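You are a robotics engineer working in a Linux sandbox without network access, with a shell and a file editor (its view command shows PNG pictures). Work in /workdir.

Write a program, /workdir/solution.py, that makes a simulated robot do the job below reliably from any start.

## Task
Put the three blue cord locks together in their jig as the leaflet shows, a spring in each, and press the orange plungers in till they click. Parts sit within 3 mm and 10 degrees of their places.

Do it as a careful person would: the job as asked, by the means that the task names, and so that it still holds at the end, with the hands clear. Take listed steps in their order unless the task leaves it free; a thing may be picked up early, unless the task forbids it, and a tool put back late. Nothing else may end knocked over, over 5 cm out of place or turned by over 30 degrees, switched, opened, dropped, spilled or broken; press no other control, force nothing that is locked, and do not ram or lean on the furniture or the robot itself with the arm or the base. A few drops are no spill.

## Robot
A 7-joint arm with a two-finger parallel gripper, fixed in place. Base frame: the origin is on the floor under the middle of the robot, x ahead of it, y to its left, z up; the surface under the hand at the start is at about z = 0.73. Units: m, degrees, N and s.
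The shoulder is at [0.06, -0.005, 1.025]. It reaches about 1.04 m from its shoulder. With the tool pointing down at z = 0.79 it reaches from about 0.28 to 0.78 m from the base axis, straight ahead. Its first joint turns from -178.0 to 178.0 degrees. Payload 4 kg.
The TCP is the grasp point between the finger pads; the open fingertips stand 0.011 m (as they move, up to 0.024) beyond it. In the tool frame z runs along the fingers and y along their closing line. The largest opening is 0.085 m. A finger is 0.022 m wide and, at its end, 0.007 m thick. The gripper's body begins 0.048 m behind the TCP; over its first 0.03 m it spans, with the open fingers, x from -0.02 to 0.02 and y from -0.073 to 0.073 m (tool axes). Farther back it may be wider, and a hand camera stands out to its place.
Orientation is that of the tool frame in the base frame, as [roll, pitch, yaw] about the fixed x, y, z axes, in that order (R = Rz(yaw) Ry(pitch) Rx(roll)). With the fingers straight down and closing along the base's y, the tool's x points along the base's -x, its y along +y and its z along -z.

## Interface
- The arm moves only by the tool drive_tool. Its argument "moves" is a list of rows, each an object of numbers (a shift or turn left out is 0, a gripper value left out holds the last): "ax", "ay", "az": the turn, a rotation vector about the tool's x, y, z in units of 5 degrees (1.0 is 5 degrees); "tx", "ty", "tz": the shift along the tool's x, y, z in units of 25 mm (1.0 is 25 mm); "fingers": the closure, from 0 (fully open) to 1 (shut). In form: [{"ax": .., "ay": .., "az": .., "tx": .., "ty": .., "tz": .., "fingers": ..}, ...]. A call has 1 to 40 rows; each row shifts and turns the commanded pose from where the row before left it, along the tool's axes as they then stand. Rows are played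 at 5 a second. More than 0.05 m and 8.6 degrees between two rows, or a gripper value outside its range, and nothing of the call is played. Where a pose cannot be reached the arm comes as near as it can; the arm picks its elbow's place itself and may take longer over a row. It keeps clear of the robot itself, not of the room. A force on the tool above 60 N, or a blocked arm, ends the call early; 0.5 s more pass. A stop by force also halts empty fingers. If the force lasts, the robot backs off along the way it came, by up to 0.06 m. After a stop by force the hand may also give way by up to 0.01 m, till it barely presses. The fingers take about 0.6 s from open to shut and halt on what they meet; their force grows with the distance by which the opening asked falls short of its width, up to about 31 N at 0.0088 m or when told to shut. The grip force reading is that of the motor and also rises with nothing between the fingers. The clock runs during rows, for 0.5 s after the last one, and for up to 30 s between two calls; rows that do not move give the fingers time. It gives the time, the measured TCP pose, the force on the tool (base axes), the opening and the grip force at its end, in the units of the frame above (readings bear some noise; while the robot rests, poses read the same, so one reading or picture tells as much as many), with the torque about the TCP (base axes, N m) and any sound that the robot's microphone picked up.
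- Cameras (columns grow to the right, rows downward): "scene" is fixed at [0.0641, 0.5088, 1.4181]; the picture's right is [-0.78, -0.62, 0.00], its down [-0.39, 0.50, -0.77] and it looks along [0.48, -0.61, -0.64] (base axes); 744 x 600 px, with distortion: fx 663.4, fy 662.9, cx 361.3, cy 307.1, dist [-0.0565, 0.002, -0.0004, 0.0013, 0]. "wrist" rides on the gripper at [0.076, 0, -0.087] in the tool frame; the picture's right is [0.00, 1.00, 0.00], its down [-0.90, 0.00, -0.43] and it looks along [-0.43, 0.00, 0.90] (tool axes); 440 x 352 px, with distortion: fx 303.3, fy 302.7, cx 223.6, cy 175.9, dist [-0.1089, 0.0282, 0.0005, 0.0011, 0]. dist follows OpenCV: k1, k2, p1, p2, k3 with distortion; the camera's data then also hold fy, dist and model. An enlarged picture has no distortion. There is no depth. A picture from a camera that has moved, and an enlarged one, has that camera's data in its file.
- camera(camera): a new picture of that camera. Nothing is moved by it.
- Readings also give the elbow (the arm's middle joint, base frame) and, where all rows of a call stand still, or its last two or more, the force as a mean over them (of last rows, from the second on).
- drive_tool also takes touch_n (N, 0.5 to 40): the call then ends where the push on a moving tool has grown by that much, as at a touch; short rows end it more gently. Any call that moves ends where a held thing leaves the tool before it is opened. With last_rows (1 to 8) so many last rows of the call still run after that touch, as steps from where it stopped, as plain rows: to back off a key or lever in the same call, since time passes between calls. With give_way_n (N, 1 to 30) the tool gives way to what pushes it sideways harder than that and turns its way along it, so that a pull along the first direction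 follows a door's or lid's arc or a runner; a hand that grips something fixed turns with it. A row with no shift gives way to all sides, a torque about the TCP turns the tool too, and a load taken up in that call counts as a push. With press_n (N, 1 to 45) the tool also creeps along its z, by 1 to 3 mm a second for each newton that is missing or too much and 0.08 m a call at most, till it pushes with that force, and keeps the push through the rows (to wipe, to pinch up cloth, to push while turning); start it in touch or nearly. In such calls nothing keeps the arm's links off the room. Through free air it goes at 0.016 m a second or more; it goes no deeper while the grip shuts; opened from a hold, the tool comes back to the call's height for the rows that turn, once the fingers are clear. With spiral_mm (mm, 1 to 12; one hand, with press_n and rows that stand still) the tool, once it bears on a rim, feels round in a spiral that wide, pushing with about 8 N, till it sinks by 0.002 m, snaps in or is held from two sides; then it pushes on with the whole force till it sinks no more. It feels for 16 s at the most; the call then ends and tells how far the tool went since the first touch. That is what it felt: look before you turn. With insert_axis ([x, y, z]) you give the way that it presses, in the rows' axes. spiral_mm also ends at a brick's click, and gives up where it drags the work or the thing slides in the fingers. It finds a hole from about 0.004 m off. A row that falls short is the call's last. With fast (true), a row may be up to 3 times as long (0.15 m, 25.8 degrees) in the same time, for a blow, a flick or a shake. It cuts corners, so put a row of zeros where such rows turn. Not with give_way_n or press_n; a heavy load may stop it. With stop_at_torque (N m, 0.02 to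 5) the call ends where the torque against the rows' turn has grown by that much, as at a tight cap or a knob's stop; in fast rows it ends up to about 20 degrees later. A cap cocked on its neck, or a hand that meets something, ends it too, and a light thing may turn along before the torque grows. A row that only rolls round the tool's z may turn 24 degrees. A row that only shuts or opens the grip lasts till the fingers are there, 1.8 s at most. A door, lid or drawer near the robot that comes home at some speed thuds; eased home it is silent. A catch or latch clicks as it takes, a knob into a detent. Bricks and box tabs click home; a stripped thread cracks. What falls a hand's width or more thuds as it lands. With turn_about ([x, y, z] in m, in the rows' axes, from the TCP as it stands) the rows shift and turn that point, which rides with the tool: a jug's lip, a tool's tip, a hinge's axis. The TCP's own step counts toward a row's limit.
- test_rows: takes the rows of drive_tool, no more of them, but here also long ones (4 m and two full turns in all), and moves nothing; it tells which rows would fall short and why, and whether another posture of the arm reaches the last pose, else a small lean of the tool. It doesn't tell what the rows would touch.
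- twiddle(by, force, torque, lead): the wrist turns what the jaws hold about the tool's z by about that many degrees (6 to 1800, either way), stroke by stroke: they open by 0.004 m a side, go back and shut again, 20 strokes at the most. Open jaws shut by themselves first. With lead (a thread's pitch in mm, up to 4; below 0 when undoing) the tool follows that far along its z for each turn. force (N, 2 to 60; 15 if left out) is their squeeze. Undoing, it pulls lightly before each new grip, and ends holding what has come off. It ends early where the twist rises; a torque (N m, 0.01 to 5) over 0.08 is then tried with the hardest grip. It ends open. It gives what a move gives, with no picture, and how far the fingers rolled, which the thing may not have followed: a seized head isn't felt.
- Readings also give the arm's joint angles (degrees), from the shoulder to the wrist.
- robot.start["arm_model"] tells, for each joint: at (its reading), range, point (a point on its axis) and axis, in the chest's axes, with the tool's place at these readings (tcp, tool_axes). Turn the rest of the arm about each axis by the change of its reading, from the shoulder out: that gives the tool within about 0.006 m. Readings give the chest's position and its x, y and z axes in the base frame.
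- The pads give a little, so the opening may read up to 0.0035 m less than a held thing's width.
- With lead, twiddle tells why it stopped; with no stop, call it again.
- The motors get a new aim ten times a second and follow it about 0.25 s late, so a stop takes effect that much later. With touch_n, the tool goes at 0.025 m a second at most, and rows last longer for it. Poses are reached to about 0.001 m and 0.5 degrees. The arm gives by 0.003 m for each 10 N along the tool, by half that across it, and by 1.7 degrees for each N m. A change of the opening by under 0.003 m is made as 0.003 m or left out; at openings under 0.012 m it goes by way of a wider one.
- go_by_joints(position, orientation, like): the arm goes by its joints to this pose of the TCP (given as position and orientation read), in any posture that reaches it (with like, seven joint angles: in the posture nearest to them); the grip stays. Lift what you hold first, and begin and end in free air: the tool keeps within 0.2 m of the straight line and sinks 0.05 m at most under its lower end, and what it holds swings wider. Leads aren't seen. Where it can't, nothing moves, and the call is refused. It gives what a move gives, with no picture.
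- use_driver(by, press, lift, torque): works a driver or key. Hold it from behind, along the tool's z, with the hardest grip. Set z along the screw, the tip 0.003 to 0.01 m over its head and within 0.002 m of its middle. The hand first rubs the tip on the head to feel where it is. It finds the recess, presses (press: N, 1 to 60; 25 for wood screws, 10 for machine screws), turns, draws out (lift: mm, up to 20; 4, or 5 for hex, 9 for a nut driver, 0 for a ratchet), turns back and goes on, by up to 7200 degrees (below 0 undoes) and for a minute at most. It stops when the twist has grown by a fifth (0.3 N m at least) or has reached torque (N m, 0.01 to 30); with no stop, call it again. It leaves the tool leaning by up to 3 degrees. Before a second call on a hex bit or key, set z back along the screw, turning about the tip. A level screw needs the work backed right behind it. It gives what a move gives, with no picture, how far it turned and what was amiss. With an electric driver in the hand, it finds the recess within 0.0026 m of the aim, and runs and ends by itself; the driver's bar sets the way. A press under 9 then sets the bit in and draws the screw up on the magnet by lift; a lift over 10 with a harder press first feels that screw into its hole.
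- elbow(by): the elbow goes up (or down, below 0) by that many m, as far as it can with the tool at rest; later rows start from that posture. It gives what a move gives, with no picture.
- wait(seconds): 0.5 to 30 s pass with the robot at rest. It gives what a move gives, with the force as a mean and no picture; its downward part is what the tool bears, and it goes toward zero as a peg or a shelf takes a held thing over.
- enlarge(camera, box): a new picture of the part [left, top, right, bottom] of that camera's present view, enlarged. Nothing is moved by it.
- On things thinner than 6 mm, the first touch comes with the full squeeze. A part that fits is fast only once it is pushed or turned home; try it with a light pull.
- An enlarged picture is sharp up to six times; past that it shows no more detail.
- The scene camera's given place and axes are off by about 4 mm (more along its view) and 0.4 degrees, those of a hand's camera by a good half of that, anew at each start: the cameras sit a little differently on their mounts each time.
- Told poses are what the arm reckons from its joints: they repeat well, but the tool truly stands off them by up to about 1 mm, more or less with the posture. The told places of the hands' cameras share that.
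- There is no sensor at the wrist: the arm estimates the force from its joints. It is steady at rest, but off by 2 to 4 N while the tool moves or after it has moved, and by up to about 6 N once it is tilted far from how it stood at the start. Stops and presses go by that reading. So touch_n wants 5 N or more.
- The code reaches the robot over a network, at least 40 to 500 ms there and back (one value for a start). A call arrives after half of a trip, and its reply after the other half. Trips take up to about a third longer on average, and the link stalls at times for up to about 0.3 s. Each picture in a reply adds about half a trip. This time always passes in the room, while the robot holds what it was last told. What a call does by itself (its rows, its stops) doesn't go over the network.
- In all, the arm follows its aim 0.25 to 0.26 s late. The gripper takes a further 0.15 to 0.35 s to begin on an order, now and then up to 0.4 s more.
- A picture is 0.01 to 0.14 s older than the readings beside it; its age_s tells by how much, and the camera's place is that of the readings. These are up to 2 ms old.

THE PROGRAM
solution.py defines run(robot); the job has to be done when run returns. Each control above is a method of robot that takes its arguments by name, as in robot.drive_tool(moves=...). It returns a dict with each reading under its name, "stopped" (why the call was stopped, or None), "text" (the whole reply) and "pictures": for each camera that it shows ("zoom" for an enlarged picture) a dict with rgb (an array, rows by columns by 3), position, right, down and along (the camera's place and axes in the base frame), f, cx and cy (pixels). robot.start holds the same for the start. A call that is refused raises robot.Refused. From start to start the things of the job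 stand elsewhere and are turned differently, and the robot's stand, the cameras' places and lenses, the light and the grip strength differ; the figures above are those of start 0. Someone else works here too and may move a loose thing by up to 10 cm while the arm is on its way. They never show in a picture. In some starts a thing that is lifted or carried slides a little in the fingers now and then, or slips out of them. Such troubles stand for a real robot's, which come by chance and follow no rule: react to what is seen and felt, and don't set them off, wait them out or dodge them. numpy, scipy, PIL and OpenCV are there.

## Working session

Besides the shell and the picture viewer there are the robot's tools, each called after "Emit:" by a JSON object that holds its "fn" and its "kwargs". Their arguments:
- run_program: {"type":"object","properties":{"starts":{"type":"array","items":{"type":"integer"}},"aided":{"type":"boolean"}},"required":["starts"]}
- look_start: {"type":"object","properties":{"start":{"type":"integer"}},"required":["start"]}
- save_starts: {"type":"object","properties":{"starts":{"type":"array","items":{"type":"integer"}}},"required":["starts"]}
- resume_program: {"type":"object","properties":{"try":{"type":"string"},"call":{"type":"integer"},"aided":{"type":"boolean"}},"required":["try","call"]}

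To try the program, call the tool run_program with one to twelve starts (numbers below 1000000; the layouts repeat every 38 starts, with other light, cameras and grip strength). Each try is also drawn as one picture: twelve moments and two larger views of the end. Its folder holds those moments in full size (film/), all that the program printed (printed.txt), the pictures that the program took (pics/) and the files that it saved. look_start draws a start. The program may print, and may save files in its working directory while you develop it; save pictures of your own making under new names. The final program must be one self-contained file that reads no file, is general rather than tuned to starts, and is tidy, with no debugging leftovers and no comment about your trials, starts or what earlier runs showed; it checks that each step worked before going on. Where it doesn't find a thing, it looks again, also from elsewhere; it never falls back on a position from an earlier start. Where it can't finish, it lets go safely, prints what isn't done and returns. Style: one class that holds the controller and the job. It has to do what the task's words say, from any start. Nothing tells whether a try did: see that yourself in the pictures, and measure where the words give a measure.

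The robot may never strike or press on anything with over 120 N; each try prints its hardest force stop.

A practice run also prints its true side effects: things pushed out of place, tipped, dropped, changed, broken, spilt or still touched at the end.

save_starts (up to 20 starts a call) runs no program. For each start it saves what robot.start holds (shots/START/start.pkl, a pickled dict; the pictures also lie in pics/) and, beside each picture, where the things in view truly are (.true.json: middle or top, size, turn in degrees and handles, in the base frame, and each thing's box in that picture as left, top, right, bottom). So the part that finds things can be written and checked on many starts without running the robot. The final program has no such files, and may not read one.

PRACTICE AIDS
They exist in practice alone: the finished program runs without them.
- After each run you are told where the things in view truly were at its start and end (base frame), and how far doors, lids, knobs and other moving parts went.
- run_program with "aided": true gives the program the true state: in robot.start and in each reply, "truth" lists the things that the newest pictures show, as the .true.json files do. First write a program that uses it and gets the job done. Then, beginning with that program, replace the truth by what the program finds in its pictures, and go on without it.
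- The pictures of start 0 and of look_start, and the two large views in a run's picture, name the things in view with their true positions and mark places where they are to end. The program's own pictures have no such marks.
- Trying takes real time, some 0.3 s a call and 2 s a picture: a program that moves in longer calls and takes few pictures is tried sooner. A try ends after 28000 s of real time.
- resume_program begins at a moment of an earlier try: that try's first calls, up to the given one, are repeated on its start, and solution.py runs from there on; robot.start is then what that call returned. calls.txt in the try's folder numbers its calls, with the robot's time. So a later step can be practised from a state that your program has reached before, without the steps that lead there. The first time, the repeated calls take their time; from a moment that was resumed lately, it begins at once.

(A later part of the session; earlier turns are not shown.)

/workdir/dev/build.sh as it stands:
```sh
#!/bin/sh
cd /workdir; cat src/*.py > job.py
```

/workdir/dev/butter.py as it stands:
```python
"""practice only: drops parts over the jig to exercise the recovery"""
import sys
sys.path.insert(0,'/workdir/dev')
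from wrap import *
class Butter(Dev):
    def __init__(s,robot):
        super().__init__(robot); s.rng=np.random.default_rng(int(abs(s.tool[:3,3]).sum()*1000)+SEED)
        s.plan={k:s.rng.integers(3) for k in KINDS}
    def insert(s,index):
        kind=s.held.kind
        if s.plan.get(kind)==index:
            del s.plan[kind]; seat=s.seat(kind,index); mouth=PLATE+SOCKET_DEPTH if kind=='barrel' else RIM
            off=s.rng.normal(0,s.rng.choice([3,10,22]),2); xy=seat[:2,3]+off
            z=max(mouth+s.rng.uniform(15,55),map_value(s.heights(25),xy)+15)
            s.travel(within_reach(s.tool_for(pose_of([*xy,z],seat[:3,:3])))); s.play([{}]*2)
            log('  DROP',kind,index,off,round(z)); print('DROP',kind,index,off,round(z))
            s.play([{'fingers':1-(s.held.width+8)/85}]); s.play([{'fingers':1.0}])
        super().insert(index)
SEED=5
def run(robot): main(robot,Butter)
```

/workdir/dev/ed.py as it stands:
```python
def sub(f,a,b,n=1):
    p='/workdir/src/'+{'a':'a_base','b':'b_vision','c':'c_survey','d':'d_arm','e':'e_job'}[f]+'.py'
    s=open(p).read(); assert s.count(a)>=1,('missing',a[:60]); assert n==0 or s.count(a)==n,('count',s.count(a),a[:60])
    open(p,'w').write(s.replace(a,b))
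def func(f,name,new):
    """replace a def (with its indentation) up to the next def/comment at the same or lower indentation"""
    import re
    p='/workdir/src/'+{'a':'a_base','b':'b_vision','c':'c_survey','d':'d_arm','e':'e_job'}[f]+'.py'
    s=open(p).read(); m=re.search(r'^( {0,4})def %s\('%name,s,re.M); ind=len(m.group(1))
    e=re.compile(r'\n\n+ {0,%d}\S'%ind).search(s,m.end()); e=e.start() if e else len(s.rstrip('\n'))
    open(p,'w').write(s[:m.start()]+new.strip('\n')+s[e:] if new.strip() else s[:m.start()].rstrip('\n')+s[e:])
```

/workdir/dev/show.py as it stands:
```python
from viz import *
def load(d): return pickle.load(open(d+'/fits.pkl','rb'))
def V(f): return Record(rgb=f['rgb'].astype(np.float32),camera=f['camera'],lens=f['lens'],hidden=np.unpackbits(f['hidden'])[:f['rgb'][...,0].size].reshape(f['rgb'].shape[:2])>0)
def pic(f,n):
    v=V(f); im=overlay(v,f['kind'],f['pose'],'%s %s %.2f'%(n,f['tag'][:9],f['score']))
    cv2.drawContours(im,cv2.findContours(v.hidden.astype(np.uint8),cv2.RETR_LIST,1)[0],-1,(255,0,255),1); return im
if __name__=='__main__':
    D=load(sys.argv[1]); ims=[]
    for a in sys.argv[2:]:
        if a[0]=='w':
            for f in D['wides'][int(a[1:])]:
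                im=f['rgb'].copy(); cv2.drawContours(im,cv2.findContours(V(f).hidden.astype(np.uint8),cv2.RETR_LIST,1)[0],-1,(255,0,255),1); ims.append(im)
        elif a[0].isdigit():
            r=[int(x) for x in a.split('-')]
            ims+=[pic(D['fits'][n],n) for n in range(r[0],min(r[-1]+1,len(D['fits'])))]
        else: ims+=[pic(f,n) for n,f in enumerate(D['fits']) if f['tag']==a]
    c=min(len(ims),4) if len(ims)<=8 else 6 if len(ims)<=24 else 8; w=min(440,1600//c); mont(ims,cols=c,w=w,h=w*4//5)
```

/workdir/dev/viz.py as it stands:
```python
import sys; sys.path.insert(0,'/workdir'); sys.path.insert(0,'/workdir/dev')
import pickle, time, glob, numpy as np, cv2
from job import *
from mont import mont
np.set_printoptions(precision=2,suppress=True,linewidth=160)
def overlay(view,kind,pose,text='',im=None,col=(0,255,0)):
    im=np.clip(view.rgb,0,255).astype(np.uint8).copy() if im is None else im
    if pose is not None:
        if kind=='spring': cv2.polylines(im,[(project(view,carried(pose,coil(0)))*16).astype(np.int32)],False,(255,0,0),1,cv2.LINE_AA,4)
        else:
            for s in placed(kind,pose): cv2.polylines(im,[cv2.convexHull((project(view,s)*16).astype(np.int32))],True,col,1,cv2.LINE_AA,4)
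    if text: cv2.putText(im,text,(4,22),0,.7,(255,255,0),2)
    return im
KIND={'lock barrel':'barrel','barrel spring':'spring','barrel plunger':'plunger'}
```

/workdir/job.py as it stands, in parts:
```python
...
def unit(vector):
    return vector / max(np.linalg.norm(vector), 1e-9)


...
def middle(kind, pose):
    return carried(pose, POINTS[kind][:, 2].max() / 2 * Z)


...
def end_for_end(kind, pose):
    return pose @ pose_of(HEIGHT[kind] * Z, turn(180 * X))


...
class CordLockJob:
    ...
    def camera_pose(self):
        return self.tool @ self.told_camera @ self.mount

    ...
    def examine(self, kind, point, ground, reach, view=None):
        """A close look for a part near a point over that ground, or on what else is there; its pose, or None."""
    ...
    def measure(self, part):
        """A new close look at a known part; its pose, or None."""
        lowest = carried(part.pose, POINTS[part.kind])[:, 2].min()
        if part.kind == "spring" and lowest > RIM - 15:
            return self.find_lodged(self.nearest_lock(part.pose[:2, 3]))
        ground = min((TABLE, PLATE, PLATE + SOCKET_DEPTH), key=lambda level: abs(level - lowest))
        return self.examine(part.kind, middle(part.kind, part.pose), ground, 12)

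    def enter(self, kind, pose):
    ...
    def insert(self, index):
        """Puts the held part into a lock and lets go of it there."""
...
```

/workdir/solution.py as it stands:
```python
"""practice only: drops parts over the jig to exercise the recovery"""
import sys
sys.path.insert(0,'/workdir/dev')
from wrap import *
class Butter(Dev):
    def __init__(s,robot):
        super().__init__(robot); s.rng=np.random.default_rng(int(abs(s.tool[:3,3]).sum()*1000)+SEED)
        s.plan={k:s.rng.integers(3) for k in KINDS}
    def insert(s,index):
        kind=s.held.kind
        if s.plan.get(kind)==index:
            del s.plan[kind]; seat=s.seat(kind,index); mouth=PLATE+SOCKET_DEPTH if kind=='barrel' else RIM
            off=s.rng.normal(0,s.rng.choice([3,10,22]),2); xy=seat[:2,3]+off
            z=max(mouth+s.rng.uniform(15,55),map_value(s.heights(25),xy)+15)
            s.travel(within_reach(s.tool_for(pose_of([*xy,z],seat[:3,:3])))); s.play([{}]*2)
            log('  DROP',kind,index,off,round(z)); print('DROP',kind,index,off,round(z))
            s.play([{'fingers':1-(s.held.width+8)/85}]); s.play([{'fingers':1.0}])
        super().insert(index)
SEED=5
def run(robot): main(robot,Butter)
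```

View /tmp/m.png

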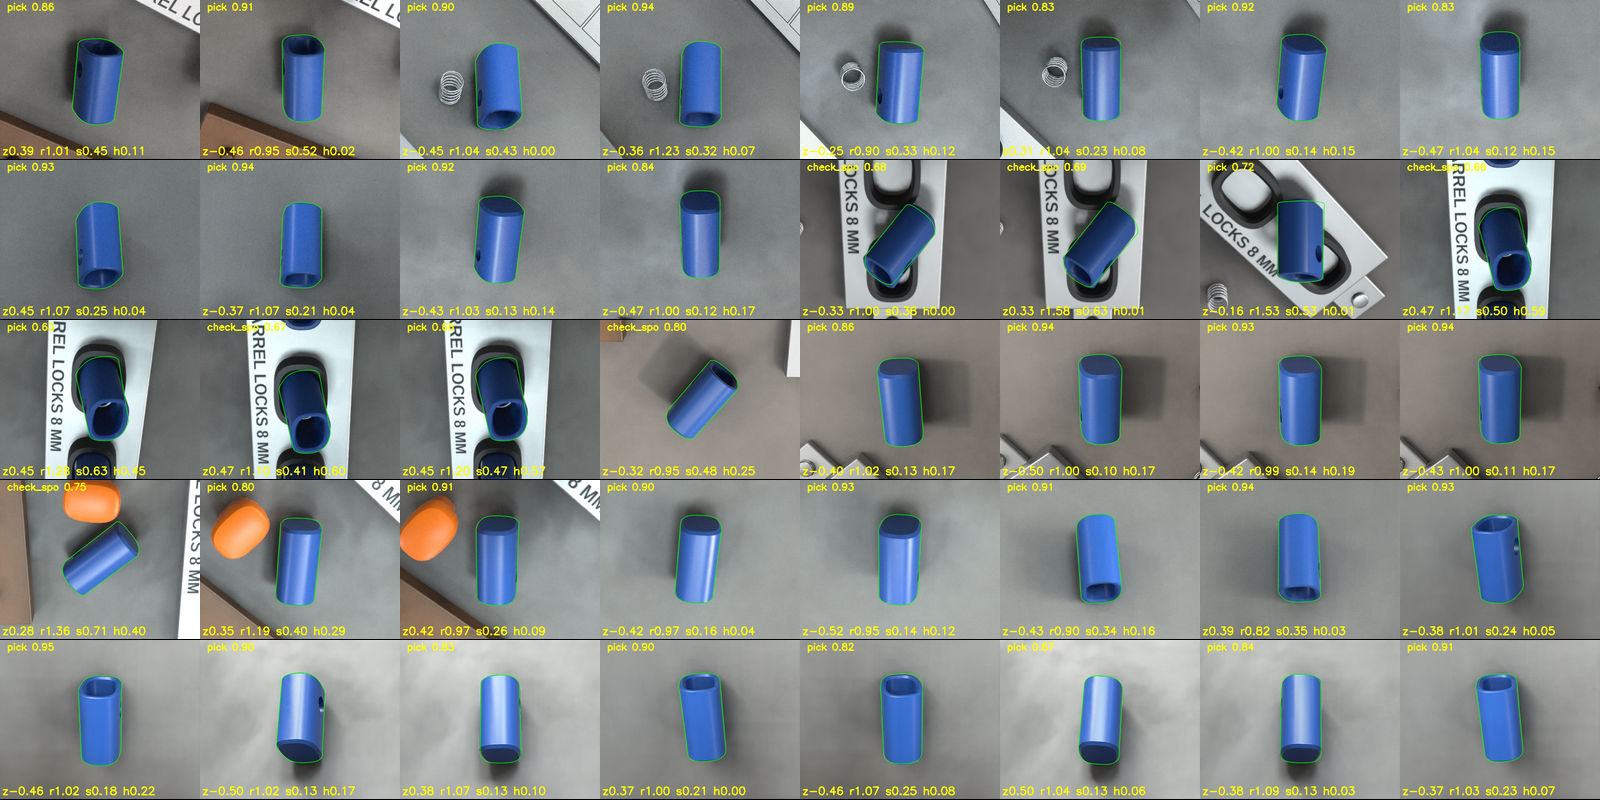

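```bash
cd /workdir; python3 - <<'E'
import sys; sys.path.insert(0,'dev')
from ed import *
sub('e','''        return self.examine(part.kind, middle(part.kind, part.pose), ground, 12)
''','''        pose = self.examine(part.kind, middle(part.kind, part.pose), ground, 12)
        if part.kind == "barrel" and pose is not None and pose[:3, 2] @ part.pose[:3, 2] < 0:
            # A lying barrel's ends are told apart by its cord hole; where that is out of sight, they stay as known.
            sight = unit(self.camera_pose()[:3, 3] - pose[:3, 3])
            if abs(pose[2, 2]) < 0.7 and abs(sight @ pose[:3, 1]) < 0.5:
                return end_for_end("barrel", pose)
        return pose
''')
E
dev/build.sh; awk 'length>120' job.py; sed -i 's/^SEED=5/SEED=6/' dev/butter.py; cp solution.py /tmp/sol5.py
```

```text
(no output)
```

Emit:
{"fn": "run_program", "kwargs": {"starts": [36]}}

```text
start 36: the program ran to its end; ended at 1192 s after 818 calls; force stops 0; side effects: none; picture: runs/028_start36/film.png
truly, at the start (base frame, m): lock barrel middle [0.502, -0.102, 0.748], turned 139.0 degrees; barrel spring middle [0.686, -0.232, 0.738], turned 22.0 degrees; lock barrel middle [0.638, 0.218, 0.748], turned -10.0 degrees; barrel spring middle [0.622, 0.099, 0.738], turned 38.0 degrees; lock barrel middle [0.665, -0.096, 0.748], turned 12.0 degrees; barrel spring middle [0.813, 0.097, 0.738], turned -154.0 degrees; barrel plunger middle [0.618, -0.217, 0.746], turned 76.0 degrees; barrel plunger middle [0.648, -0.363, 0.746], turned 0.0 degrees; barrel plunger middle [0.743, -0.321, 0.746], turned 71.0 degrees; black buckle clip middle [0.561, 0.424, 0.736], turned -102.0 degrees; yellow buckle clip middle [0.656, 0.431, 0.736], turned -80.0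 degrees; red buckle socket middle [0.683, 0.348, 0.736], turned -82.0 degrees; yellow cord toggle middle [0.553, 0.535, 0.747], turned -40.0 degrees; green buckle socket middle [0.773, 0.432, 0.736], turned -96.0 degrees
truly, at the end (base frame, m): lock barrel middle [0.708, -0.126, 0.756], turned 89.0 degrees; lock barrel middle [0.708, -0.07, 0.756], turned -90.0 degrees; lock barrel middle [0.708, -0.016, 0.756], turned 90.0 degrees; barrel plunger middle [0.708, -0.07, 0.773], turned 91.0 degrees; barrel plunger middle [0.708, -0.126, 0.773], turned -90.0 degrees; barrel plunger middle [0.708, -0.016, 0.773], turned 92.0 degrees; peg block middle [0.577, -0.07, 0.739], turned -89.0 degrees; barrel lock leaflet middle [0.967, 0.006, 0.863], turned -85.0 degrees; red buckle socket middle [0.683, 0.348, 0.736], turned -82.0 degrees; box of d rings middle [1.018, -0.282, 0.83], turned -87.0 degrees; box of cord ends middle [1.018, -0.282, 0.79], turned -92.0 degrees; box of barrels middle [1.018, -0.282, 0.75], turned -90.0 degrees
DROP barrel 0 [-17.1  13.7] 773
Setback: the barrel left the fingers
Setback: the barrel left the fingers
DROP spring 1 [-17.3 -15.5] 793
Setback: the spring left the fingers
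Setback: the spring left the fingers
Setback: the spring left the fingers
Setback: the spring left the fingers
DROP plunger 0 [-0.  3.] 796
Setback: the plunger left the fingers
Setback: the place for the plunger is not as it should be
Setback: a plunger is not where it was
All three cord locks are together.
end t1192 real 1013 cpu 131
```

```bash
cd /workdir; cp dev/butter.py solution.py; grep SEED= solution.py
```

```text
SEED=6
```

Emit:
{"fn": "run_program", "kwargs": {"starts": [79,80,81,83,84,86,89,90,91,92,93,95]}}

```text
start 79: the program ran to its end; ended at 993 s after 533 calls; force stops 0; side effects: none; picture: runs/029_start79/film.png
truly, at the start (base frame, m): lock barrel middle [0.752, 0.035, 0.748], turned -52.0 degrees; barrel spring middle [0.487, -0.125, 0.738], turned 151.0 degrees; lock barrel middle [0.714, 0.26, 0.748], turned -50.0 degrees; barrel spring middle [0.696, 0.158, 0.738], turned -158.0 degrees; lock barrel middle [0.646, 0.234, 0.748], turned -179.0 degrees; barrel spring middle [0.601, 0.318, 0.738], turned -16.0 degrees; barrel plunger middle [0.609, -0.161, 0.746], turned 124.0 degrees; barrel plunger middle [0.741, 0.189, 0.746], turned 162.0 degrees; barrel plunger middle [0.601, 0.008, 0.746], turned 51.0 degrees; peg block middle [0.528, 0.08, 0.739], turned -90.0 degrees; barrel lock leaflet middle [0.92, 0.175, 0.863], turned -92.0 degrees; box of d rings middle [0.968, -0.132, 0.83], turned -87.0 degrees
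truly, at the end (base frame, m): lock barrel middle [0.658, 0.025, 0.756], turned -92.0 degrees; lock barrel middle [0.658, 0.135, 0.756], turned -90.0 degrees; lock barrel middle [0.658, 0.08, 0.756], turned -91.0 degrees; barrel plunger middle [0.658, 0.08, 0.773], turned 90.0 degrees; barrel plunger middle [0.658, 0.025, 0.773], turned 88.0 degrees; barrel plunger middle [0.658, 0.135, 0.773], turned 92.0 degrees; peg block middle [0.528, 0.08, 0.739], turned -90.0 degrees; barrel lock leaflet middle [0.92, 0.175, 0.863], turned -92.0 degrees; box of d rings middle [0.968, -0.132, 0.83], turned -87.0 degrees; box of cord ends middle [0.968, -0.132, 0.79], turned -92.0 degrees; box of barrels middle [0.968, -0.132, 0.75], turned -90.0 degrees
DROP barrel 2 [-1.4 -4.9] 781
Setback: the barrel left the fingers
DROP spring 1 [-4.2 -4.2] 806
Setback: the spring left the fingers
DROP plunger 0 [-0.6 17.9] 790
Setback: the plunger left the fingers
All three cord locks are together.
end t993 real 808 cpu 62

start 80: the program ran to its end; ended at 881 s after 498 calls; force stops 0; side effects: none; picture: runs/029_start80/film.png
truly, at the start (base frame, m): lock barrel middle [0.659, -0.029, 0.748], turned 129.0 degrees; barrel spring middle [0.672, 0.237, 0.738], turned -23.0 degrees; lock barrel middle [0.608, 0.169, 0.748], turned -179.0 degrees; barrel spring middle [0.401, -0.184, 0.738], turned 105.0 degrees; lock barrel middle [0.473, 0.1, 0.748], turned 176.0 degrees; barrel spring middle [0.502, -0.268, 0.738], turned 119.0 degrees; barrel plunger middle [0.534, -0.16, 0.746], turned -102.0 degrees; barrel plunger middle [0.538, -0.097, 0.746], turned -130.0 degrees; barrel plunger middle [0.472, -0.228, 0.746], turned 118.0 degrees; peg block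 middle [0.478, -0.02, 0.739], turned -90.0 degrees; red buckle socket middle [0.583, 0.398, 0.736], turned -82.0 degrees; barrel lock leaflet middle [0.824, 0.041, 0.863], turned -91.0 degrees; black buckle clip middle [0.461, 0.474, 0.736], turned -102.0 degrees; yellow buckle clip middle [0.556, 0.481, 0.736], turned -80.0 degrees
truly, at the end (base frame, m): lock barrel middle [0.608, 0.035, 0.756], turned 90.0 degrees; lock barrel middle [0.609, -0.02, 0.756], turned -90.0 degrees; lock barrel middle [0.608, -0.075, 0.756], turned 90.0 degrees; barrel plunger middle [0.608, -0.075, 0.773], turned -91.0 degrees; barrel plunger middle [0.608, 0.035, 0.773], turned -89.0 degrees; barrel plunger middle [0.609, -0.02, 0.773], turned 88.0 degrees; peg block middle [0.478, -0.02, 0.739], turned -90.0 degrees; barrel lock leaflet middle [0.824, 0.041, 0.863], turned -91.0 degrees; red buckle socket middle [0.583, 0.398, 0.736], turned -82.0 degrees; box of d rings middle [0.918, -0.232, 0.83], turned -87.0 degrees; box of cord ends middle [0.918, -0.232, 0.79], turned -92.0 degrees; box of barrels middle [0.918, -0.232, 0.75], turned -90.0 degrees
DROP barrel 0 [-5.2  1.3] 785
Setback: the barrel left the fingers
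DROP spring 0 [15.8 13. ] 825
Setback: the spring left the fingers
DROP plunger 0 [ 4.9 -0. ] 827
Setback: the plunger left the fingers
All three cord locks are together.
end t881 real 700 cpu 54

start 81: the program ran to its end; ended at 1275 s after 873 calls; force stops 0; side effects: sb toggle yellow was pushed out of place; picture: runs/029_start81/film.png
truly, at the start (base frame, m): lock barrel middle [0.723, -0.098, 0.748], turned 76.0 degrees; barrel spring middle [0.621, -0.224, 0.738], turned 120.0 degrees; lock barrel middle [0.635, 0.174, 0.748], turned -54.0 degrees; barrel spring middle [0.721, 0.033, 0.738], turned 101.0 degrees; lock barrel middle [0.597, 0.088, 0.748], turned 144.0 degrees; barrel spring middle [0.744, -0.206, 0.738], turned -38.0 degrees; barrel plunger middle [0.456, -0.093, 0.746], turned -18.0 degrees; barrel plunger middle [0.618, -0.083, 0.746], turned -78.0 degrees; barrel plunger middle [0.608, -0.159, 0.746], turned -130.0 degrees; peg block middle [0.528, -0.02, 0.739], turned -90.0 degrees
truly, at the end (base frame, m): lock barrel middle [0.658, -0.075, 0.756], turned 90.0 degrees; lock barrel middle [0.658, 0.034, 0.756], turned -91.0 degrees; lock barrel middle [0.658, -0.019, 0.756], turned 90.0 degrees; barrel plunger middle [0.663, 0.029, 0.79], turned -94.0 degrees; barrel plunger middle [0.658, -0.075, 0.773], turned -90.0 degrees; barrel plunger middle [0.658, -0.019, 0.773], turned -91.0 degrees; peg block middle [0.528, -0.02, 0.739], turned -90.0 degrees; yellow cord toggle middle [0.622, 0.138, 0.747], turned -44.0 degrees; barrel lock leaflet middle [0.893, 0.074, 0.863], turned -94.0 degrees; box of d rings middle [0.968, -0.232, 0.83], turned -87.0 degrees; box of cord ends middle [0.968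, -0.232, 0.79], turned -92.0 degrees; box of eyelets middle [0.968, -0.315, 0.83], turned -91.0 degrees
Setback: a barrel is not where it was
DROP barrel 1 [-30.2  40.1] 782
Setback: the barrel left the fingers
Setback: the barrel left the fingers
DROP spring 1 [-14.3  -6.4] 794
Setback: the spring left the fingers
Setback: the spring left the fingers
DROP plunger 2 [ 4.5 -5.3] 808
Setback: the plunger left the fingers
Setback: the plunger left the fingers
Not done: lock 3 lacks its plunger.
end t1275 real 1006 cpu 117

start 83: the program ran to its end; ended at 1493 s after 828 calls; force stops 0; side effects: none; picture: runs/029_start83/film.png
truly, at the start (base frame, m): lock barrel middle [0.589, 0.036, 0.748], turned 44.0 degrees; barrel spring middle [0.502, -0.152, 0.738], turned -176.0 degrees; lock barrel middle [0.454, -0.022, 0.748], turned 125.0 degrees; barrel spring middle [0.7, -0.175, 0.738], turned -35.0 degrees; lock barrel middle [0.572, 0.168, 0.748], turned 107.0 degrees; barrel spring middle [0.706, -0.109, 0.738], turned -18.0 degrees; barrel plunger middle [0.711, 0.02, 0.746], turned 65.0 degrees; barrel plunger middle [0.718, -0.038, 0.746], turned 131.0 degrees; barrel plunger middle [0.463, -0.124, 0.746], turned 124.0 degrees; peg block middle [0.528, -0.02, 0.739], turned -90.0 degrees
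truly, at the end (base frame, m): lock barrel middle [0.658, 0.035, 0.756], turned 89.0 degrees; lock barrel middle [0.658, -0.075, 0.756], turned 90.0 degrees; barrel spring middle [0.65, 0.004, 0.746], turned 18.0 degrees; lock barrel middle [0.658, -0.02, 0.756], turned 90.0 degrees; barrel plunger middle [0.785, -0.021, 0.739], turned -123.0 degrees; barrel plunger middle [0.658, -0.075, 0.773], turned 89.0 degrees; barrel plunger middle [0.658, -0.02, 0.773], turned 90.0 degrees; peg block middle [0.528, -0.02, 0.739], turned -90.0 degrees; barrel lock leaflet middle [0.901, 0.064, 0.863], turned -83.0 degrees; box of d rings middle [0.968, -0.232, 0.83], turned -87.0 degrees; box of cord ends middle [0.968, -0.232, 0.79], turned -92.0 degrees; box of barrels middle [0.968, -0.232, 0.75], turned -90.0 degrees
DROP barrel 0 [-8.6  0.5] 786
Setback: the barrel left the fingers
Setback: the barrel left the fingers
Setback: the barrel left the fingers
DROP spring 1 [-2.4 12.4] 818
Setback: the spring left the fingers
Not done: lock 3 lacks its spring, plunger.
end t1493 real 1092 cpu 145

start 84: the program ran to its end; ended at 875 s after 582 calls; force stops 0; side effects: none; picture: runs/029_start84/film.png
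truly, at the start (base frame, m): lock barrel middle [0.729, 0.079, 0.748], turned -104.0 degrees; barrel spring middle [0.515, 0.042, 0.738], turned 72.0 degrees; lock barrel middle [0.451, 0.196, 0.748], turned -118.0 degrees; barrel spring middle [0.592, 0.007, 0.738], turned -31.0 degrees; lock barrel middle [0.727, 0.238, 0.748], turned 0.0 degrees; barrel spring middle [0.539, 0.395, 0.738], turned 116.0 degrees; barrel plunger middle [0.738, 0.157, 0.746], turned 37.0 degrees; barrel plunger middle [0.686, -0.031, 0.746], turned 42.0 degrees; barrel plunger middle [0.566, -0.116, 0.746], turned -170.0 degrees; peg block middle [0.528, 0.13, 0.739], turned -90.0 degrees; black buckle clip middle [0.511, 0.624, 0.736], turned -102.0 degrees
truly, at the end (base frame, m): lock barrel middle [0.658, 0.075, 0.756], turned -90.0 degrees; lock barrel middle [0.658, 0.131, 0.756], turned -89.0 degrees; lock barrel middle [0.658, 0.186, 0.756], turned 91.0 degrees; barrel plunger middle [0.658, 0.075, 0.773], turned 89.0 degrees; barrel plunger middle [0.658, 0.186, 0.773], turned -89.0 degrees; barrel plunger middle [0.658, 0.131, 0.773], turned -88.0 degrees; peg block middle [0.528, 0.13, 0.739], turned -90.0 degrees; barrel lock leaflet middle [0.926, 0.199, 0.863], turned -89.0 degrees; red buckle socket middle [0.633, 0.548, 0.736], turned -82.0 degrees; box of d rings middle [0.968, -0.082, 0.83], turned -87.0 degrees; box of cord ends middle [0.968, -0.082, 0.79], turned -92.0 degrees; box of barrels middle [0.968, -0.082, 0.75], turned -90.0 degrees
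DROP barrel 1 [-19.9  -1.6] 775
Setback: the barrel left the fingers
Setback: a barrel is not where it was
Setback: the barrel left the fingers
DROP spring 2 [ 9.3 -4.7] 818
Setback: the spring left the fingers
DROP plunger 1 [15.8  0.8] 801
Setback: the plunger left the fingers
All three cord locks are together.
end t875 real 771 cpu 72

start 86: the program ran to its end; ended at 1135 s after 657 calls; force stops 0; side effects: none; picture: runs/029_start86/film.png
truly, at the start (base frame, m): lock barrel middle [0.791, -0.03, 0.748], turned 23.0 degrees; barrel spring middle [0.487, 0.133, 0.738], turned 114.0 degrees; lock barrel middle [0.543, -0.133, 0.748], turned 137.0 degrees; barrel spring middle [0.662, -0.143, 0.736], turned -5.0 degrees; lock barrel middle [0.446, -0.087, 0.748], turned 8.0 degrees; barrel spring middle [0.627, -0.218, 0.738], turned 174.0 degrees; barrel plunger middle [0.717, -0.254, 0.746], turned 50.0 degrees; barrel plunger middle [0.74, -0.056, 0.746], turned 51.0 degrees; barrel plunger middle [0.449, -0.157, 0.746], turned -95.0 degrees; peg block middle [0.528, -0.02, 0.739], turned -90.0 degrees; barrel lock leaflet middle [0.927, 0.051, 0.863], turned -90.0 degrees
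truly, at the end (base frame, m): lock barrel middle [0.658, -0.02, 0.756], turned 91.0 degrees; lock barrel middle [0.658, -0.075, 0.756], turned 90.0 degrees; lock barrel middle [0.658, 0.035, 0.756], turned 90.0 degrees; barrel plunger middle [0.658, -0.02, 0.773], turned 91.0 degrees; barrel plunger middle [0.658, -0.075, 0.773], turned 90.0 degrees; barrel plunger middle [0.658, 0.035, 0.773], turned 90.0 degrees; peg block middle [0.528, -0.02, 0.739], turned -90.0 degrees; barrel lock leaflet middle [0.927, 0.051, 0.863], turned -90.0 degrees; box of d rings middle [0.968, -0.232, 0.83], turned -87.0 degrees; box of cord ends middle [0.968, -0.232, 0.79], turned -92.0 degrees; box of barrels middle [0.968, -0.232, 0.75], turned -90.0 degrees
DROP barrel 1 [-1.4  0.4] 770
Setback: the barrel left the fingers
Setback: a barrel is not where it was
DROP spring 0 [-2.2  1.7] 803
Setback: the spring left the fingers
DROP plunger 2 [-3.1  1.2] 813
Setback: the plunger left the fingers
Setback: the fingers have no room at a plunger
All three cord locks are together.
end t1135 real 923 cpu 96

start 89: the program ran to its end; ended at 1047 s after 636 calls; force stops 0; side effects: none; picture: runs/029_start89/film.png
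truly, at the start (base frame, m): lock barrel middle [0.462, 0.27, 0.748], turned 137.0 degrees; barrel spring middle [0.413, 0.249, 0.738], turned 36.0 degrees; lock barrel middle [0.685, 0.017, 0.748], turned -54.0 degrees; barrel spring middle [0.642, -0.12, 0.738], turned -164.0 degrees; lock barrel middle [0.413, 0.116, 0.748], turned 97.0 degrees; barrel spring middle [0.45, 0.02, 0.738], turned 34.0 degrees; barrel plunger middle [0.571, -0.009, 0.746], turned -35.0 degrees; barrel plunger middle [0.677, 0.126, 0.746], turned -167.0 degrees; barrel plunger middle [0.57, 0.101, 0.746], turned 30.0 degrees
truly, at the end (base frame, m): lock barrel middle [0.608, 0.131, 0.756], turned 91.0 degrees; lock barrel middle [0.608, 0.184, 0.756], turned 90.0 degrees; lock barrel middle [0.608, 0.075, 0.756], turned 90.0 degrees; barrel plunger middle [0.608, 0.131, 0.773], turned -88.0 degrees; barrel plunger middle [0.608, 0.075, 0.773], turned -90.0 degrees; barrel plunger middle [0.608, 0.184, 0.773], turned 92.0 degrees; peg block middle [0.478, 0.13, 0.739], turned -90.0 degrees; barrel lock leaflet middle [0.869, 0.188, 0.863], turned -91.0 degrees; red buckle socket middle [0.583, 0.548, 0.736], turned -82.0 degrees; box of d rings middle [0.918, -0.082, 0.83], turned -87.0 degrees; box of cord ends middle [0.918, -0.082, 0.79], turned -92.0 degrees; box of barrels middle [0.918, -0.082, 0.75], turned -90.0 degrees
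DROP barrel 0 [-6.5  3.7] 794
Setback: the barrel left the fingers
DROP spring 0 [-15.   -0.8] 802
Setback: the spring left the fingers
DROP plunger 0 [ 1.8 -6.1] 822
Setback: the plunger left the fingers
All three cord locks are together.
end t1046 real 902 cpu 94

start 90: the program ran to its end; ended at 878 s after 577 calls; force stops 0; side effects: none; picture: runs/029_start90/film.png
truly, at the start (base frame, m): lock barrel middle [0.596, -0.162, 0.748], turned -86.0 degrees; barrel spring middle [0.548, -0.235, 0.738], turned -1.0 degrees; lock barrel middle [0.72, -0.019, 0.748], turned -120.0 degrees; barrel spring middle [0.662, 0.128, 0.738], turned -137.0 degrees; lock barrel middle [0.53, -0.015, 0.748], turned -33.0 degrees; barrel spring middle [0.584, 0.166, 0.738], turned 173.0 degrees; barrel plunger middle [0.772, -0.183, 0.746], turned 130.0 degrees; barrel plunger middle [0.601, -0.03, 0.746], turned 66.0 degrees; barrel plunger middle [0.441, -0.067, 0.746], turned -117.0 degrees; peg block middle [0.554, 0.097, 0.739], turned -117.0 degrees
truly, at the end (base frame, m): lock barrel middle [0.658, 0.035, 0.756], turned 90.0 degrees; lock barrel middle [0.658, -0.075, 0.756], turned -90.0 degrees; lock barrel middle [0.659, -0.02, 0.756], turned -90.0 degrees; barrel plunger middle [0.659, -0.02, 0.773], turned 91.0 degrees; barrel plunger middle [0.658, 0.035, 0.773], turned -90.0 degrees; barrel plunger middle [0.658, -0.075, 0.773], turned -88.0 degrees; peg block middle [0.554, 0.097, 0.739], turned -117.0 degrees; barrel lock leaflet middle [0.879, 0.075, 0.863], turned -91.0 degrees; red buckle socket middle [0.633, 0.398, 0.736], turned -82.0 degrees; box of d rings middle [0.968, -0.232, 0.83], turned -87.0 degrees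; box of cord ends middle [0.968, -0.232, 0.79], turned -92.0 degrees; box of barrels middle [0.968, -0.232, 0.75], turned -90.0 degrees
DROP barrel 2 [-0.4  1.2] 777
Setback: the barrel left the fingers
DROP spring 2 [-2.3 -2.6] 808
Setback: the spring left the fingers
DROP plunger 0 [30.3  5.1] 797
Setback: the plunger left the fingers
All three cord locks are together.
end t878 real 770 cpu 71

start 91: the program ran to its end; ended at 790 s after 510 calls; force stops 0; side effects: none; picture: runs/029_start91/film.png
truly, at the start (base frame, m): lock barrel middle [0.55, 0.157, 0.748], turned 53.0 degrees; barrel spring middle [0.623, 0.248, 0.738], turned -135.0 degrees; lock barrel middle [0.615, 0.059, 0.748], turned -56.0 degrees; barrel spring middle [0.744, -0.018, 0.738], turned 41.0 degrees; lock barrel middle [0.658, -0.215, 0.748], turned 62.0 degrees; barrel spring middle [0.492, 0.104, 0.738], turned 176.0 degrees; barrel plunger middle [0.578, -0.145, 0.746], turned -175.0 degrees; barrel plunger middle [0.711, 0.065, 0.746], turned 141.0 degrees; barrel plunger middle [0.578, -0.065, 0.746], turned 107.0 degrees; peg block middle [0.528, -0.02, 0.739], turned -90.0 degrees; barrel lock leaflet middle [0.9, 0.039, 0.863], turned -92.0 degrees
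truly, at the end (base frame, m): lock barrel middle [0.658, -0.02, 0.756], turned 90.0 degrees; lock barrel middle [0.658, 0.035, 0.756], turned 89.0 degrees; lock barrel middle [0.658, -0.075, 0.756], turned 89.0 degrees; barrel plunger middle [0.658, 0.035, 0.773], turned -93.0 degrees; barrel plunger middle [0.658, -0.02, 0.773], turned 89.0 degrees; barrel plunger middle [0.658, -0.075, 0.773], turned 88.0 degrees; peg block middle [0.528, -0.02, 0.739], turned -90.0 degrees; barrel lock leaflet middle [0.9, 0.039, 0.863], turned -92.0 degrees; red buckle socket middle [0.633, 0.398, 0.736], turned -82.0 degrees; box of d rings middle [0.968, -0.232, 0.83], turned -87.0 degrees
DROP barrel 0 [ 2.5 -1.4] 799
Setback: the barrel left the fingers
DROP spring 1 [12.4 -2.5] 819
Setback: the spring left the fingers
DROP plunger 1 [ 15.8 -27.6] 805
Setback: the plunger left the fingers
All three cord locks are together.
end t789 real 695 cpu 68

start 92: the program ran to its end; ended at 723 s after 520 calls; force stops 0; side effects: none; picture: runs/029_start92/film.png
truly, at the start (base frame, m): lock barrel middle [0.743, 0.032, 0.748], turned -154.0 degrees; barrel spring middle [0.574, -0.036, 0.738], turned -7.0 degrees; lock barrel middle [0.73, 0.116, 0.748], turned -104.0 degrees; barrel spring middle [0.621, -0.128, 0.738], turned -42.0 degrees; lock barrel middle [0.721, 0.294, 0.748], turned 85.0 degrees; barrel spring middle [0.693, 0.117, 0.738], turned 41.0 degrees; barrel plunger middle [0.631, 0.214, 0.746], turned -171.0 degrees; barrel plunger middle [0.696, -0.134, 0.746], turned 138.0 degrees; barrel plunger middle [0.785, -0.016, 0.746], turned 177.0 degrees; peg block middle [0.528, 0.03, 0.739], turned -90.0 degrees
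truly, at the end (base frame, m): lock barrel middle [0.658, -0.025, 0.756], turned -90.0 degrees; lock barrel middle [0.658, 0.031, 0.756], turned -89.0 degrees; lock barrel middle [0.658, 0.085, 0.756], turned 90.0 degrees; barrel plunger middle [0.658, 0.031, 0.773], turned -90.0 degrees; barrel plunger middle [0.658, 0.085, 0.773], turned -91.0 degrees; barrel plunger middle [0.658, -0.025, 0.773], turned 90.0 degrees; peg block middle [0.528, 0.03, 0.739], turned -90.0 degrees; barrel lock leaflet middle [0.926, 0.114, 0.863], turned -92.0 degrees; box of d rings middle [0.968, -0.182, 0.83], turned -87.0 degrees; box of cord ends middle [0.968, -0.182, 0.79], turned -92.0 degrees; box of barrels middle [0.968, -0.182, 0.75], turned -90.0 degrees
DROP barrel 0 [-12.   -5.1] 776
Setback: the barrel left the fingers
DROP spring 0 [-11.8  44.3] 806
Setback: the spring left the fingers
DROP plunger 1 [12.9  4.4] 806
Setback: the plunger left the fingers
All three cord locks are together.
end t723 real 655 cpu 55

start 93: the program ran to its end; ended at 1014 s after 646 calls; force stops 0; side effects: none; picture: runs/029_start93/film.png
truly, at the start (base frame, m): lock barrel middle [0.758, 0.009, 0.748], turned 16.0 degrees; barrel spring middle [0.513, 0.09, 0.738], turned 79.0 degrees; lock barrel middle [0.563, 0.078, 0.748], turned -100.0 degrees; barrel spring middle [0.638, -0.206, 0.738], turned 31.0 degrees; lock barrel middle [0.528, -0.031, 0.748], turned 101.0 degrees; barrel spring middle [0.752, 0.102, 0.738], turned 64.0 degrees; barrel plunger middle [0.763, -0.134, 0.746], turned 120.0 degrees; barrel plunger middle [0.584, -0.131, 0.746], turned -112.0 degrees; barrel plunger middle [0.649, -0.307, 0.746], turned -171.0 degrees
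truly, at the end (base frame, m): lock barrel middle [0.708, 0.035, 0.756], turned 89.0 degrees; lock barrel middle [0.708, -0.075, 0.756], turned -90.0 degrees; lock barrel middle [0.708, -0.02, 0.756], turned 90.0 degrees; barrel plunger middle [0.708, -0.075, 0.773], turned 90.0 degrees; barrel plunger middle [0.708, 0.035, 0.773], turned -92.0 degrees; barrel plunger middle [0.708, -0.02, 0.773], turned -92.0 degrees; peg block middle [0.578, -0.02, 0.739], turned -90.0 degrees; barrel lock leaflet middle [0.927, 0.058, 0.863], turned -81.0 degrees; red buckle socket middle [0.683, 0.398, 0.736], turned -82.0 degrees; box of d rings middle [1.018, -0.232, 0.83], turned -87.0 degrees; box of cord ends middle [1.018, -0.232, 0.79], turned -92.0 degrees; box of barrels middle [1.018, -0.232, 0.75], turned -90.0 degrees
DROP barrel 0 [2.2 6.9] 785
Setback: the barrel left the fingers
DROP spring 0 [5.7 1.3] 823
Setback: the spring left the fingers
Setback: the plunger left the fingers
DROP plunger 1 [-8.2 -5.2] 807
Setback: the plunger left the fingers
Setback: the plunger left the fingers
All three cord locks are together.
end t1013 real 898 cpu 82

start 95: the program ran to its end; ended at 772 s after 529 calls; force stops 0; side effects: none; picture: runs/029_start95/film.png
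truly, at the start (base frame, m): lock barrel middle [0.624, 0.306, 0.748], turned 69.0 degrees; barrel spring middle [0.356, 0.118, 0.738], turned 150.0 degrees; lock barrel middle [0.369, 0.286, 0.748], turned 14.0 degrees; barrel spring middle [0.652, -0.024, 0.738], turned 41.0 degrees; lock barrel middle [0.376, -0.075, 0.748], turned 169.0 degrees; barrel spring middle [0.5, -0.05, 0.738], turned 62.0 degrees; barrel plunger middle [0.516, 0.198, 0.746], turned -156.0 degrees; barrel plunger middle [0.643, 0.088, 0.746], turned -165.0 degrees; barrel plunger middle [0.578, 0.227, 0.746], turned 6.0 degrees; peg block middle [0.428, 0.08, 0.739], turned -90.0 degrees
truly, at the end (base frame, m): lock barrel middle [0.558, 0.025, 0.756], turned 89.0 degrees; lock barrel middle [0.558, 0.081, 0.756], turned 91.0 degrees; lock barrel middle [0.558, 0.135, 0.756], turned -90.0 degrees; barrel plunger middle [0.558, 0.081, 0.773], turned -91.0 degrees; barrel plunger middle [0.558, 0.025, 0.773], turned -91.0 degrees; barrel plunger middle [0.558, 0.135, 0.773], turned -90.0 degrees; peg block middle [0.428, 0.08, 0.739], turned -90.0 degrees; barrel lock leaflet middle [0.783, 0.142, 0.863], turned -93.0 degrees; red buckle socket middle [0.533, 0.498, 0.736], turned -82.0 degrees; box of d rings middle [0.868, -0.132, 0.83], turned -87.0 degrees; box of cord ends middle [0.868, -0.132, 0.79], turned -92.0 degrees; box of barrels middle [0.868, -0.132, 0.75], turned -90.0 degrees
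DROP barrel 1 [-4.6  8.2] 793
Setback: the barrel left the fingers
DROP spring 0 [-1.  -1.8] 811
Setback: the spring left the fingers
DROP plunger 2 [  5.5 -19.4] 805
Setback: the plunger left the fingers
All three cord locks are together.
end t772 real 653 cpu 64
```

```bash
cd /workdir; awk '/DROP plunger/{f=1} f' runs/029_start81/log.txt | grep -v 'measure_grip\|check_spot spring\|scan_jig' | cut -c1-150 | head -60; echo; awk '/DROP spring/{f=1} f' runs/029_start83/log.txt | grep -v 'measure_grip' | cut -c1-150 | head -50
```

```text
  DROP plunger 2 [ 4.5 -5.3] 808
t766 recover
t766 check_lock plunger 2
    #161 check_lock seated plunger 0.41 [662.4  32.4 757.5] ax[-0.0, -0.0, 1.0] h92
t767 search_near plunger[663.   29.4]
    wide24 [('s', 412, 60, 0.65), ('s', 408, 19, 0.63), ('s', 410, -46, 0.47), ('s', 548, -83, 0.37), ('s', 543, 46, 0.26), ('s', 407, -24, 0.22), ('s
t772 check_spot plunger[604. 462.]
    #162 check_spot plunger 0.39 [591.9 462.3 730. ] ax[0.0, 0.0, 1.0] h9
    #163 check_spot plunger 0.44 [593.  457.3 782. ] ax[-0.0, -0.0, -1.0] h10
t778 look_again plunger
t778 check_lock plunger 2
    #164 check_lock seated plunger 0.42 [662.5  32.4 757.5] ax[-0.0, -0.0, 1.0] h92
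t784 survey -40
    wide25 [('p', 682, 25, 0.33), ('s', 408, 110, 0.39), ('s', 329, 181, 0.48), ('s', 332, 262, 0.78), ('s', 505, 45, 0.23), ('s', 702, -372, 0.41), (
t812 check_spot plunger[682.  25.]
    #165 check_spot plunger 0.00 [676.7  40.  738.2] ax[-0.2, -0.12, 0.97] h31
t821 check_spot plunger[615. 385.]
    #166 check_spot plunger 0.39 [616.8 390.7 730. ] ax[-0.0, -0.0, 1.0] h109
    #167 check_spot plunger 0.43 [613.5 381.8 750. ] ax[-0.0, 0.0, 1.0] h107
t827 check_spot plunger[505. 591.]
    #168 check_spot plunger 0.71 [503.7 585.1 726.7] ax[-0.12, 0.05, 0.99] h156
   plan_grasp plunger [500.5 586.5 748.4] yaw/tilt [-24.2  20. ] w 19 gap 8 direct False rest 0 cost 5.9
t838 pick plunger[501.8 586.  742.6]
    wide26 [('s', 491, 457, 1.12), ('s', 507, 462, 1.03), ('s', 575, 583, 1.14), ('s', 511, 482, 0.97), ('s', 532, 456, 0.6), ('s', 495, 497, 0.6), ('
    #171 pick plunger 0.54 [504.4 589.4 762. ] ax[-0.0, 0.0, -1.0] h56
    #172 pick plunger 0.46 [504.4 582.3 730. ] ax[-0.0, 0.0, 1.0] h120
    #173 pick plunger 0.69 [504.2 585.2 725.6] ax[-0.11, 0.04, 0.99] h157
   plan_grasp plunger [501.3 586.3 747.4] yaw/tilt [-23.4  20. ] w 19 gap 8 direct False rest 0 cost 5.9
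t864 put_down 0.0
    wide27 [('s', 549, 47, 0.67), ('s', 419, 104, 0.48), ('s', 414, 87, 0.44), ('s', 514, 51, 0.19), ('s', 631, 71, 0.16), ('s', 433, 212, 0.16), ('s'
   plan_grasp plunger [598.4 201.1 752. ] yaw/tilt [-24.   0.] w 19 gap 8 direct True rest 0 cost 0.2
t878 pick plunger[598.4 201.1 746. ]
    wide28 [('s', 547, 42, 0.72), ('p', 595, 203, 0.65), ('s', 509, 45, 0.39), ('s', 527, 25, 0.81), ('s', 415, 50, 0.18), ('s', 526, -18, 0.47), ('s'
    #180 pick plunger 0.78 [595.3 203.5 726.3] ax[0.08, -0.11, 0.99] h125
    #181 pick plunger 0.73 [594.6 202.7 727.1] ax[0.12, -0.06, 0.99] h156
   plan_grasp plunger [597.8 201.2 748.8] yaw/tilt [-24.4   0. ] w 19 gap 8 direct False rest 0 cost 5.3
t897 put_down 0.0
    wide29 [('s', 546, 42, 0.63), ('s', 420, 69, 0.55), ('s', 508, 45, 0.32), ('p', 663, 8, 0.34), ('s', 526, 25, 0.78), ('s', 409, 50, 0.18), ('s', 4
   plan_grasp plunger [618.4 141.1 752. ] yaw/tilt [-29.9   0. ] w 19 gap 8 direct True rest 0 cost 0.2
t913 pick plunger[618.4 141.1 746. ]
    wide30 [('p', 621, 142, 0.6), ('s', 545, 43, 0.5), ('s', 527, -65, 0.84), ('p', 659, 11, 0.32), ('s', 508, 43, 0.25), ('s', 682, 68, 0.22), ('s', 
    #188 pick plunger 0.73 [623.4 136.8 765.6] ax[-0.1, 0.21, -0.97] h116
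    #189 pick plunger 0.76 [620.3 140.8 726.1] ax[0.11, -0.06, 0.99] h150
   plan_grasp plunger [623.1 139.2 747.9] yaw/tilt [-30.3   0. ] w 19 gap 8 direct False rest 0 cost 5.3
t930 put_down 0.0
    wide31 [('s', 546, 42, 0.63), ('s', 420, 69, 0.53), ('s', 508, 45, 0.32), ('p', 662, 8, 0.35), ('s', 526, 25, 0.77), ('s', 631, 67, 0.18), ('s', 4
   plan_grasp plunger [618.4 141.2 752. ] yaw/tilt [-29.5   0. ] w 19 gap 8 direct True rest 0 cost 0.2
t942 pick plunger[618.4 141.1 746. ]
    wide32 [('p', 622, 141, 0.63), ('s', 545, 43, 0.53), ('s', 527, -65, 0.87), ('p', 660, 11, 0.34), ('s', 683, 67, 0.23), ('s', 509, 43, 0.25), ('s'
    #196 pick plunger 0.75 [624.4 136.1 765.7] ax[-0.1, 0.21, -0.97] h117
    #197 pick plunger 0.75 [620.9 140.5 726.2] ax[0.11, -0.06, 0.99] h150
   plan_grasp plunger [623.7 138.8 748. ] yaw/tilt [-29.8   0. ] w 19 gap 8 direct False rest 0 cost 5.3
t962 put_down 0.0
    wide33 [('s', 546, 42, 0.64), ('s', 421, 69, 0.55), ('s', 508, 44, 0.32), ('p', 664, 8, 0.34), ('s', 527, 25, 0.76), ('s', 417, 37, 0.24), ('s', 6
   plan_grasp plunger [618.4 141.2 752. ] yaw/tilt [-27.5   0. ] w 19 gap 8 direct True rest 0 cost 0.2
t977 pick plunger[618.4 141.1 746. ]
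    wide34 [('p', 621, 142, 0.6), ('s', 545, 44, 0.51), ('p', 662, 11, 0.48), ('s', 527, -65, 0.82), ('s', 682, 68, 0.22), ('s', 527, 26, 0.62), ('s',
    #204 pick plunger 0.73 [623.4 137.4 765.6] ax[-0.11, 0.2, -0.97] h119
    #205 pick plunger 0.74 [620.  141.1 725.9] ax[0.11, -0.06, 0.99] h153
   plan_grasp plunger [622.9 139.5 747.7] yaw/tilt [-27.4   0. ] w 19 gap 8 direct False rest 0 cost 5.3

  DROP spring 1 [-2.4 12.4] 818
t607 recover
t607 check_lock spring 1
    #132 check_lock spring 0.48 [656.9 -18.3 741.6] ax[-0.01, -0.37, 0.93] h-29
    #133 check_lock spring 0.56 [657.5 -23.9 774. ] ax[0.0, 0.0, 1.0] h59
    #134 check_lock spring 0.56 [657.5 -23.9 774. ] ax[0.0, 0.0, 1.0] h89
t611 search_near spring[655.3  -6.2]
    wide20 [('p', 779, -20, 0.82), ('p', 718, -34, 0.62), ('s', 411, 43, 0.66), ('p', 464, -119, 0.48), ('s', 406, -5, 0.5), ('s', 408, -69, 0.46), ('
t617 check_spot spring[411.  43.]
    #135 check_spot spring 0.34 [404.   28.5 736. ] ax[1.0, -0.0, 0.0] h101
t622 check_spot spring[406.  -5.]
    #136 check_spot spring 0.37 [403.6 -17.  736. ] ax[1.0, -0.0, 0.0] h135
t625 check_spot spring[408. -69.]
    #137 check_spot spring 0.37 [403.5 -70.3 736. ] ax[1.0, -0.0, 0.0] h90
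t627 scan_jig
    #138 scan_jig spring 0.00 [649.  -69.6 744. ] ax[1.0, -0.05, 0.0] h-93
    #139 scan_jig spring 0.00 [649.3 -66.2 744. ] ax[0.99, -0.16, 0.0] h81
    #140 scan_jig spring 0.64 [649.3   4.8 738. ] ax[0.0, 0.0, 1.0] h-60
    #141 scan_jig spring 0.61 [649.7  -0.1 750. ] ax[0.0, 0.0, 1.0] h-60
    #142 scan_jig spring 0.00 [648.8  41.9 744. ] ax[0.99, -0.1, 0.0] h84
t641 check_lock spring 1
    #143 check_lock spring 0.47 [656.7 -18.  741.6] ax[-0.01, -0.37, 0.93] h-29
    #144 check_lock spring 0.56 [657.2 -23.9 774. ] ax[0.0, 0.0, 1.0] h59
    #145 check_lock spring 0.56 [657.2 -23.9 774. ] ax[0.0, 0.0, 1.0] h89
   plan_grasp spring [ 501.5 -151.7  737. ] yaw/tilt [-75.   0.] w 12 gap 8 direct True rest 0 cost 0.2
t646 pick spring[ 501.5 -151.7  738. ]
    wide21 [('p', 462, -122, 0.81), ('s', 499, -149, 0.7), ('s', 509, -83, 0.35), ('s', 509, 49, 0.28), ('s', 404, -204, 0.4), ('s', 404, -149, 0.29),
t654 check_spot spring[509. -83.]
    #146 check_spot spring 0.34 [514.  -61.9 736. ] ax[0.0, -1.0, 0.0] h45
    #147 pick spring 0.95 [ 501.4 -151.2  730. ] ax[0.0, 0.0, 1.0] h0
    #148 pick spring 0.95 [ 501.2 -151.5  730. ] ax[0.0, 0.0, 1.0] h0
   plan_grasp spring [ 501.2 -151.5  737. ] yaw/tilt [-75.   0.] w 12 gap 8 direct True rest 0 cost 0.1
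t675 insert 1
    #150 insert seated barrel 0.85 [657.4 -18.9 738.1] ax[0.0, 0.0, 1.0] h89
   lower_into (True, 'foot-seat', array([ 0.8, -0.9, 27. ]), 'F', array([1. , 0.3, 0.1]))
t691 check_lock spring 1
    #152 check_lock spring 0.93 [657.6 -19.3 741. ] ax[0.0, 0.0, 1.0] h-151
t695 check_lock spring 2
    #153 check_lock spring 0.47 [657.3  34.9 741. ] ax[0.0, 0.0, 1.0] h29
    #154 check_lock spring 0.57 [656.7  29.9 774. ] ax[0.0, 0.0, 1.0] h59
    #155 check_lock spring 0.57 [656.7  29.9 774. ] ax[0.0, 0.0, 1.0] h59
t697 look_again spring
t697 check_lock spring 2
    #156 check_lock spring 0.46 [656.8  35.8 741.6] ax[-0.0, -0.37, 0.93] h27
    #157 check_lock spring 0.56 [656.7  29.9 774. ] ax[0.0, 0.0, 1.0] h59
    #158 check_lock spring 0.56 [656.7  29.9 774. ] ax[0.0, 0.0, 1.0] h59
t703 survey -40
    wide22 [('p', 718, -36, 0.76), ('p', 774, -16, 0.85), ('p', 461, -124, 0.76), ('s', 407, 112, 0.37), ('s', 329, 180, 0.46), ('s', 507, 46, 0.24), 
t730 check_spot spring[407. 112.]
    #159 check_spot spring 0.30 [399.5 111.8 736. ] ax[1.0, -0.0, 0.0] h-90
```

```bash
cd /workdir; python3 dev/show.py runs/029_start81 161 164-165 168 171 173 180 189; cp /tmp/m.png /tmp/a.png; grep "scan_jig spring" runs/029_start83/log.txt | awk '$4>0.55' | cut -c1-100; python3 dev/show.py runs/029_start83 138-142 132 134; cp /tmp/m.png /tmp/b.png; python3 -c "
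import cv2,numpy as np
a,b=cv2.imread('/tmp/a.png'),cv2.imread('/tmp/b.png'); im=np.vstack([a,b]); cv2.imwrite('/tmp/m.png',cv2.resize(im,None,fx=.8,fy=.8))"
```

```text
    #140 scan_jig spring 0.64 [649.3   4.8 738. ] ax[0.0, 0.0, 1.0] h-60
    #141 scan_jig spring 0.61 [649.7  -0.1 750. ] ax[0.0, 0.0, 1.0] h-60
    #166 scan_jig spring 0.66 [649.1   4.8 738. ] ax[0.0, 0.0, 1.0] h-60
    #167 scan_jig spring 0.63 [649.8  -0.1 750. ] ax[0.0, 0.0, 1.0] h-60
    #192 scan_jig spring 0.66 [649.1   4.6 738. ] ax[0.0, 0.0, 1.0] h-60
    #193 scan_jig spring 0.63 [649.4  -0.4 750. ] ax[0.0, 0.0, 1.0] h-60
    #227 scan_jig spring 0.56 [635.3 -61.3 730. ] ax[0.0, 0.0, 1.0] h150
    #230 scan_jig spring 0.64 [649.3   4.6 738. ] ax[0.0, 0.0, 1.0] h-60
    #231 scan_jig spring 0.62 [649.8  -0.4 750. ] ax[0.0, 0.0, 1.0] h-60
    #276 scan_jig spring 0.65 [649.6   4.3 738. ] ax[0.0, 0.0, 1.0] h-60
    #277 scan_jig spring 0.62 [650.   -0.3 750. ] ax[0.0, 0.0, 1.0] h-60
```

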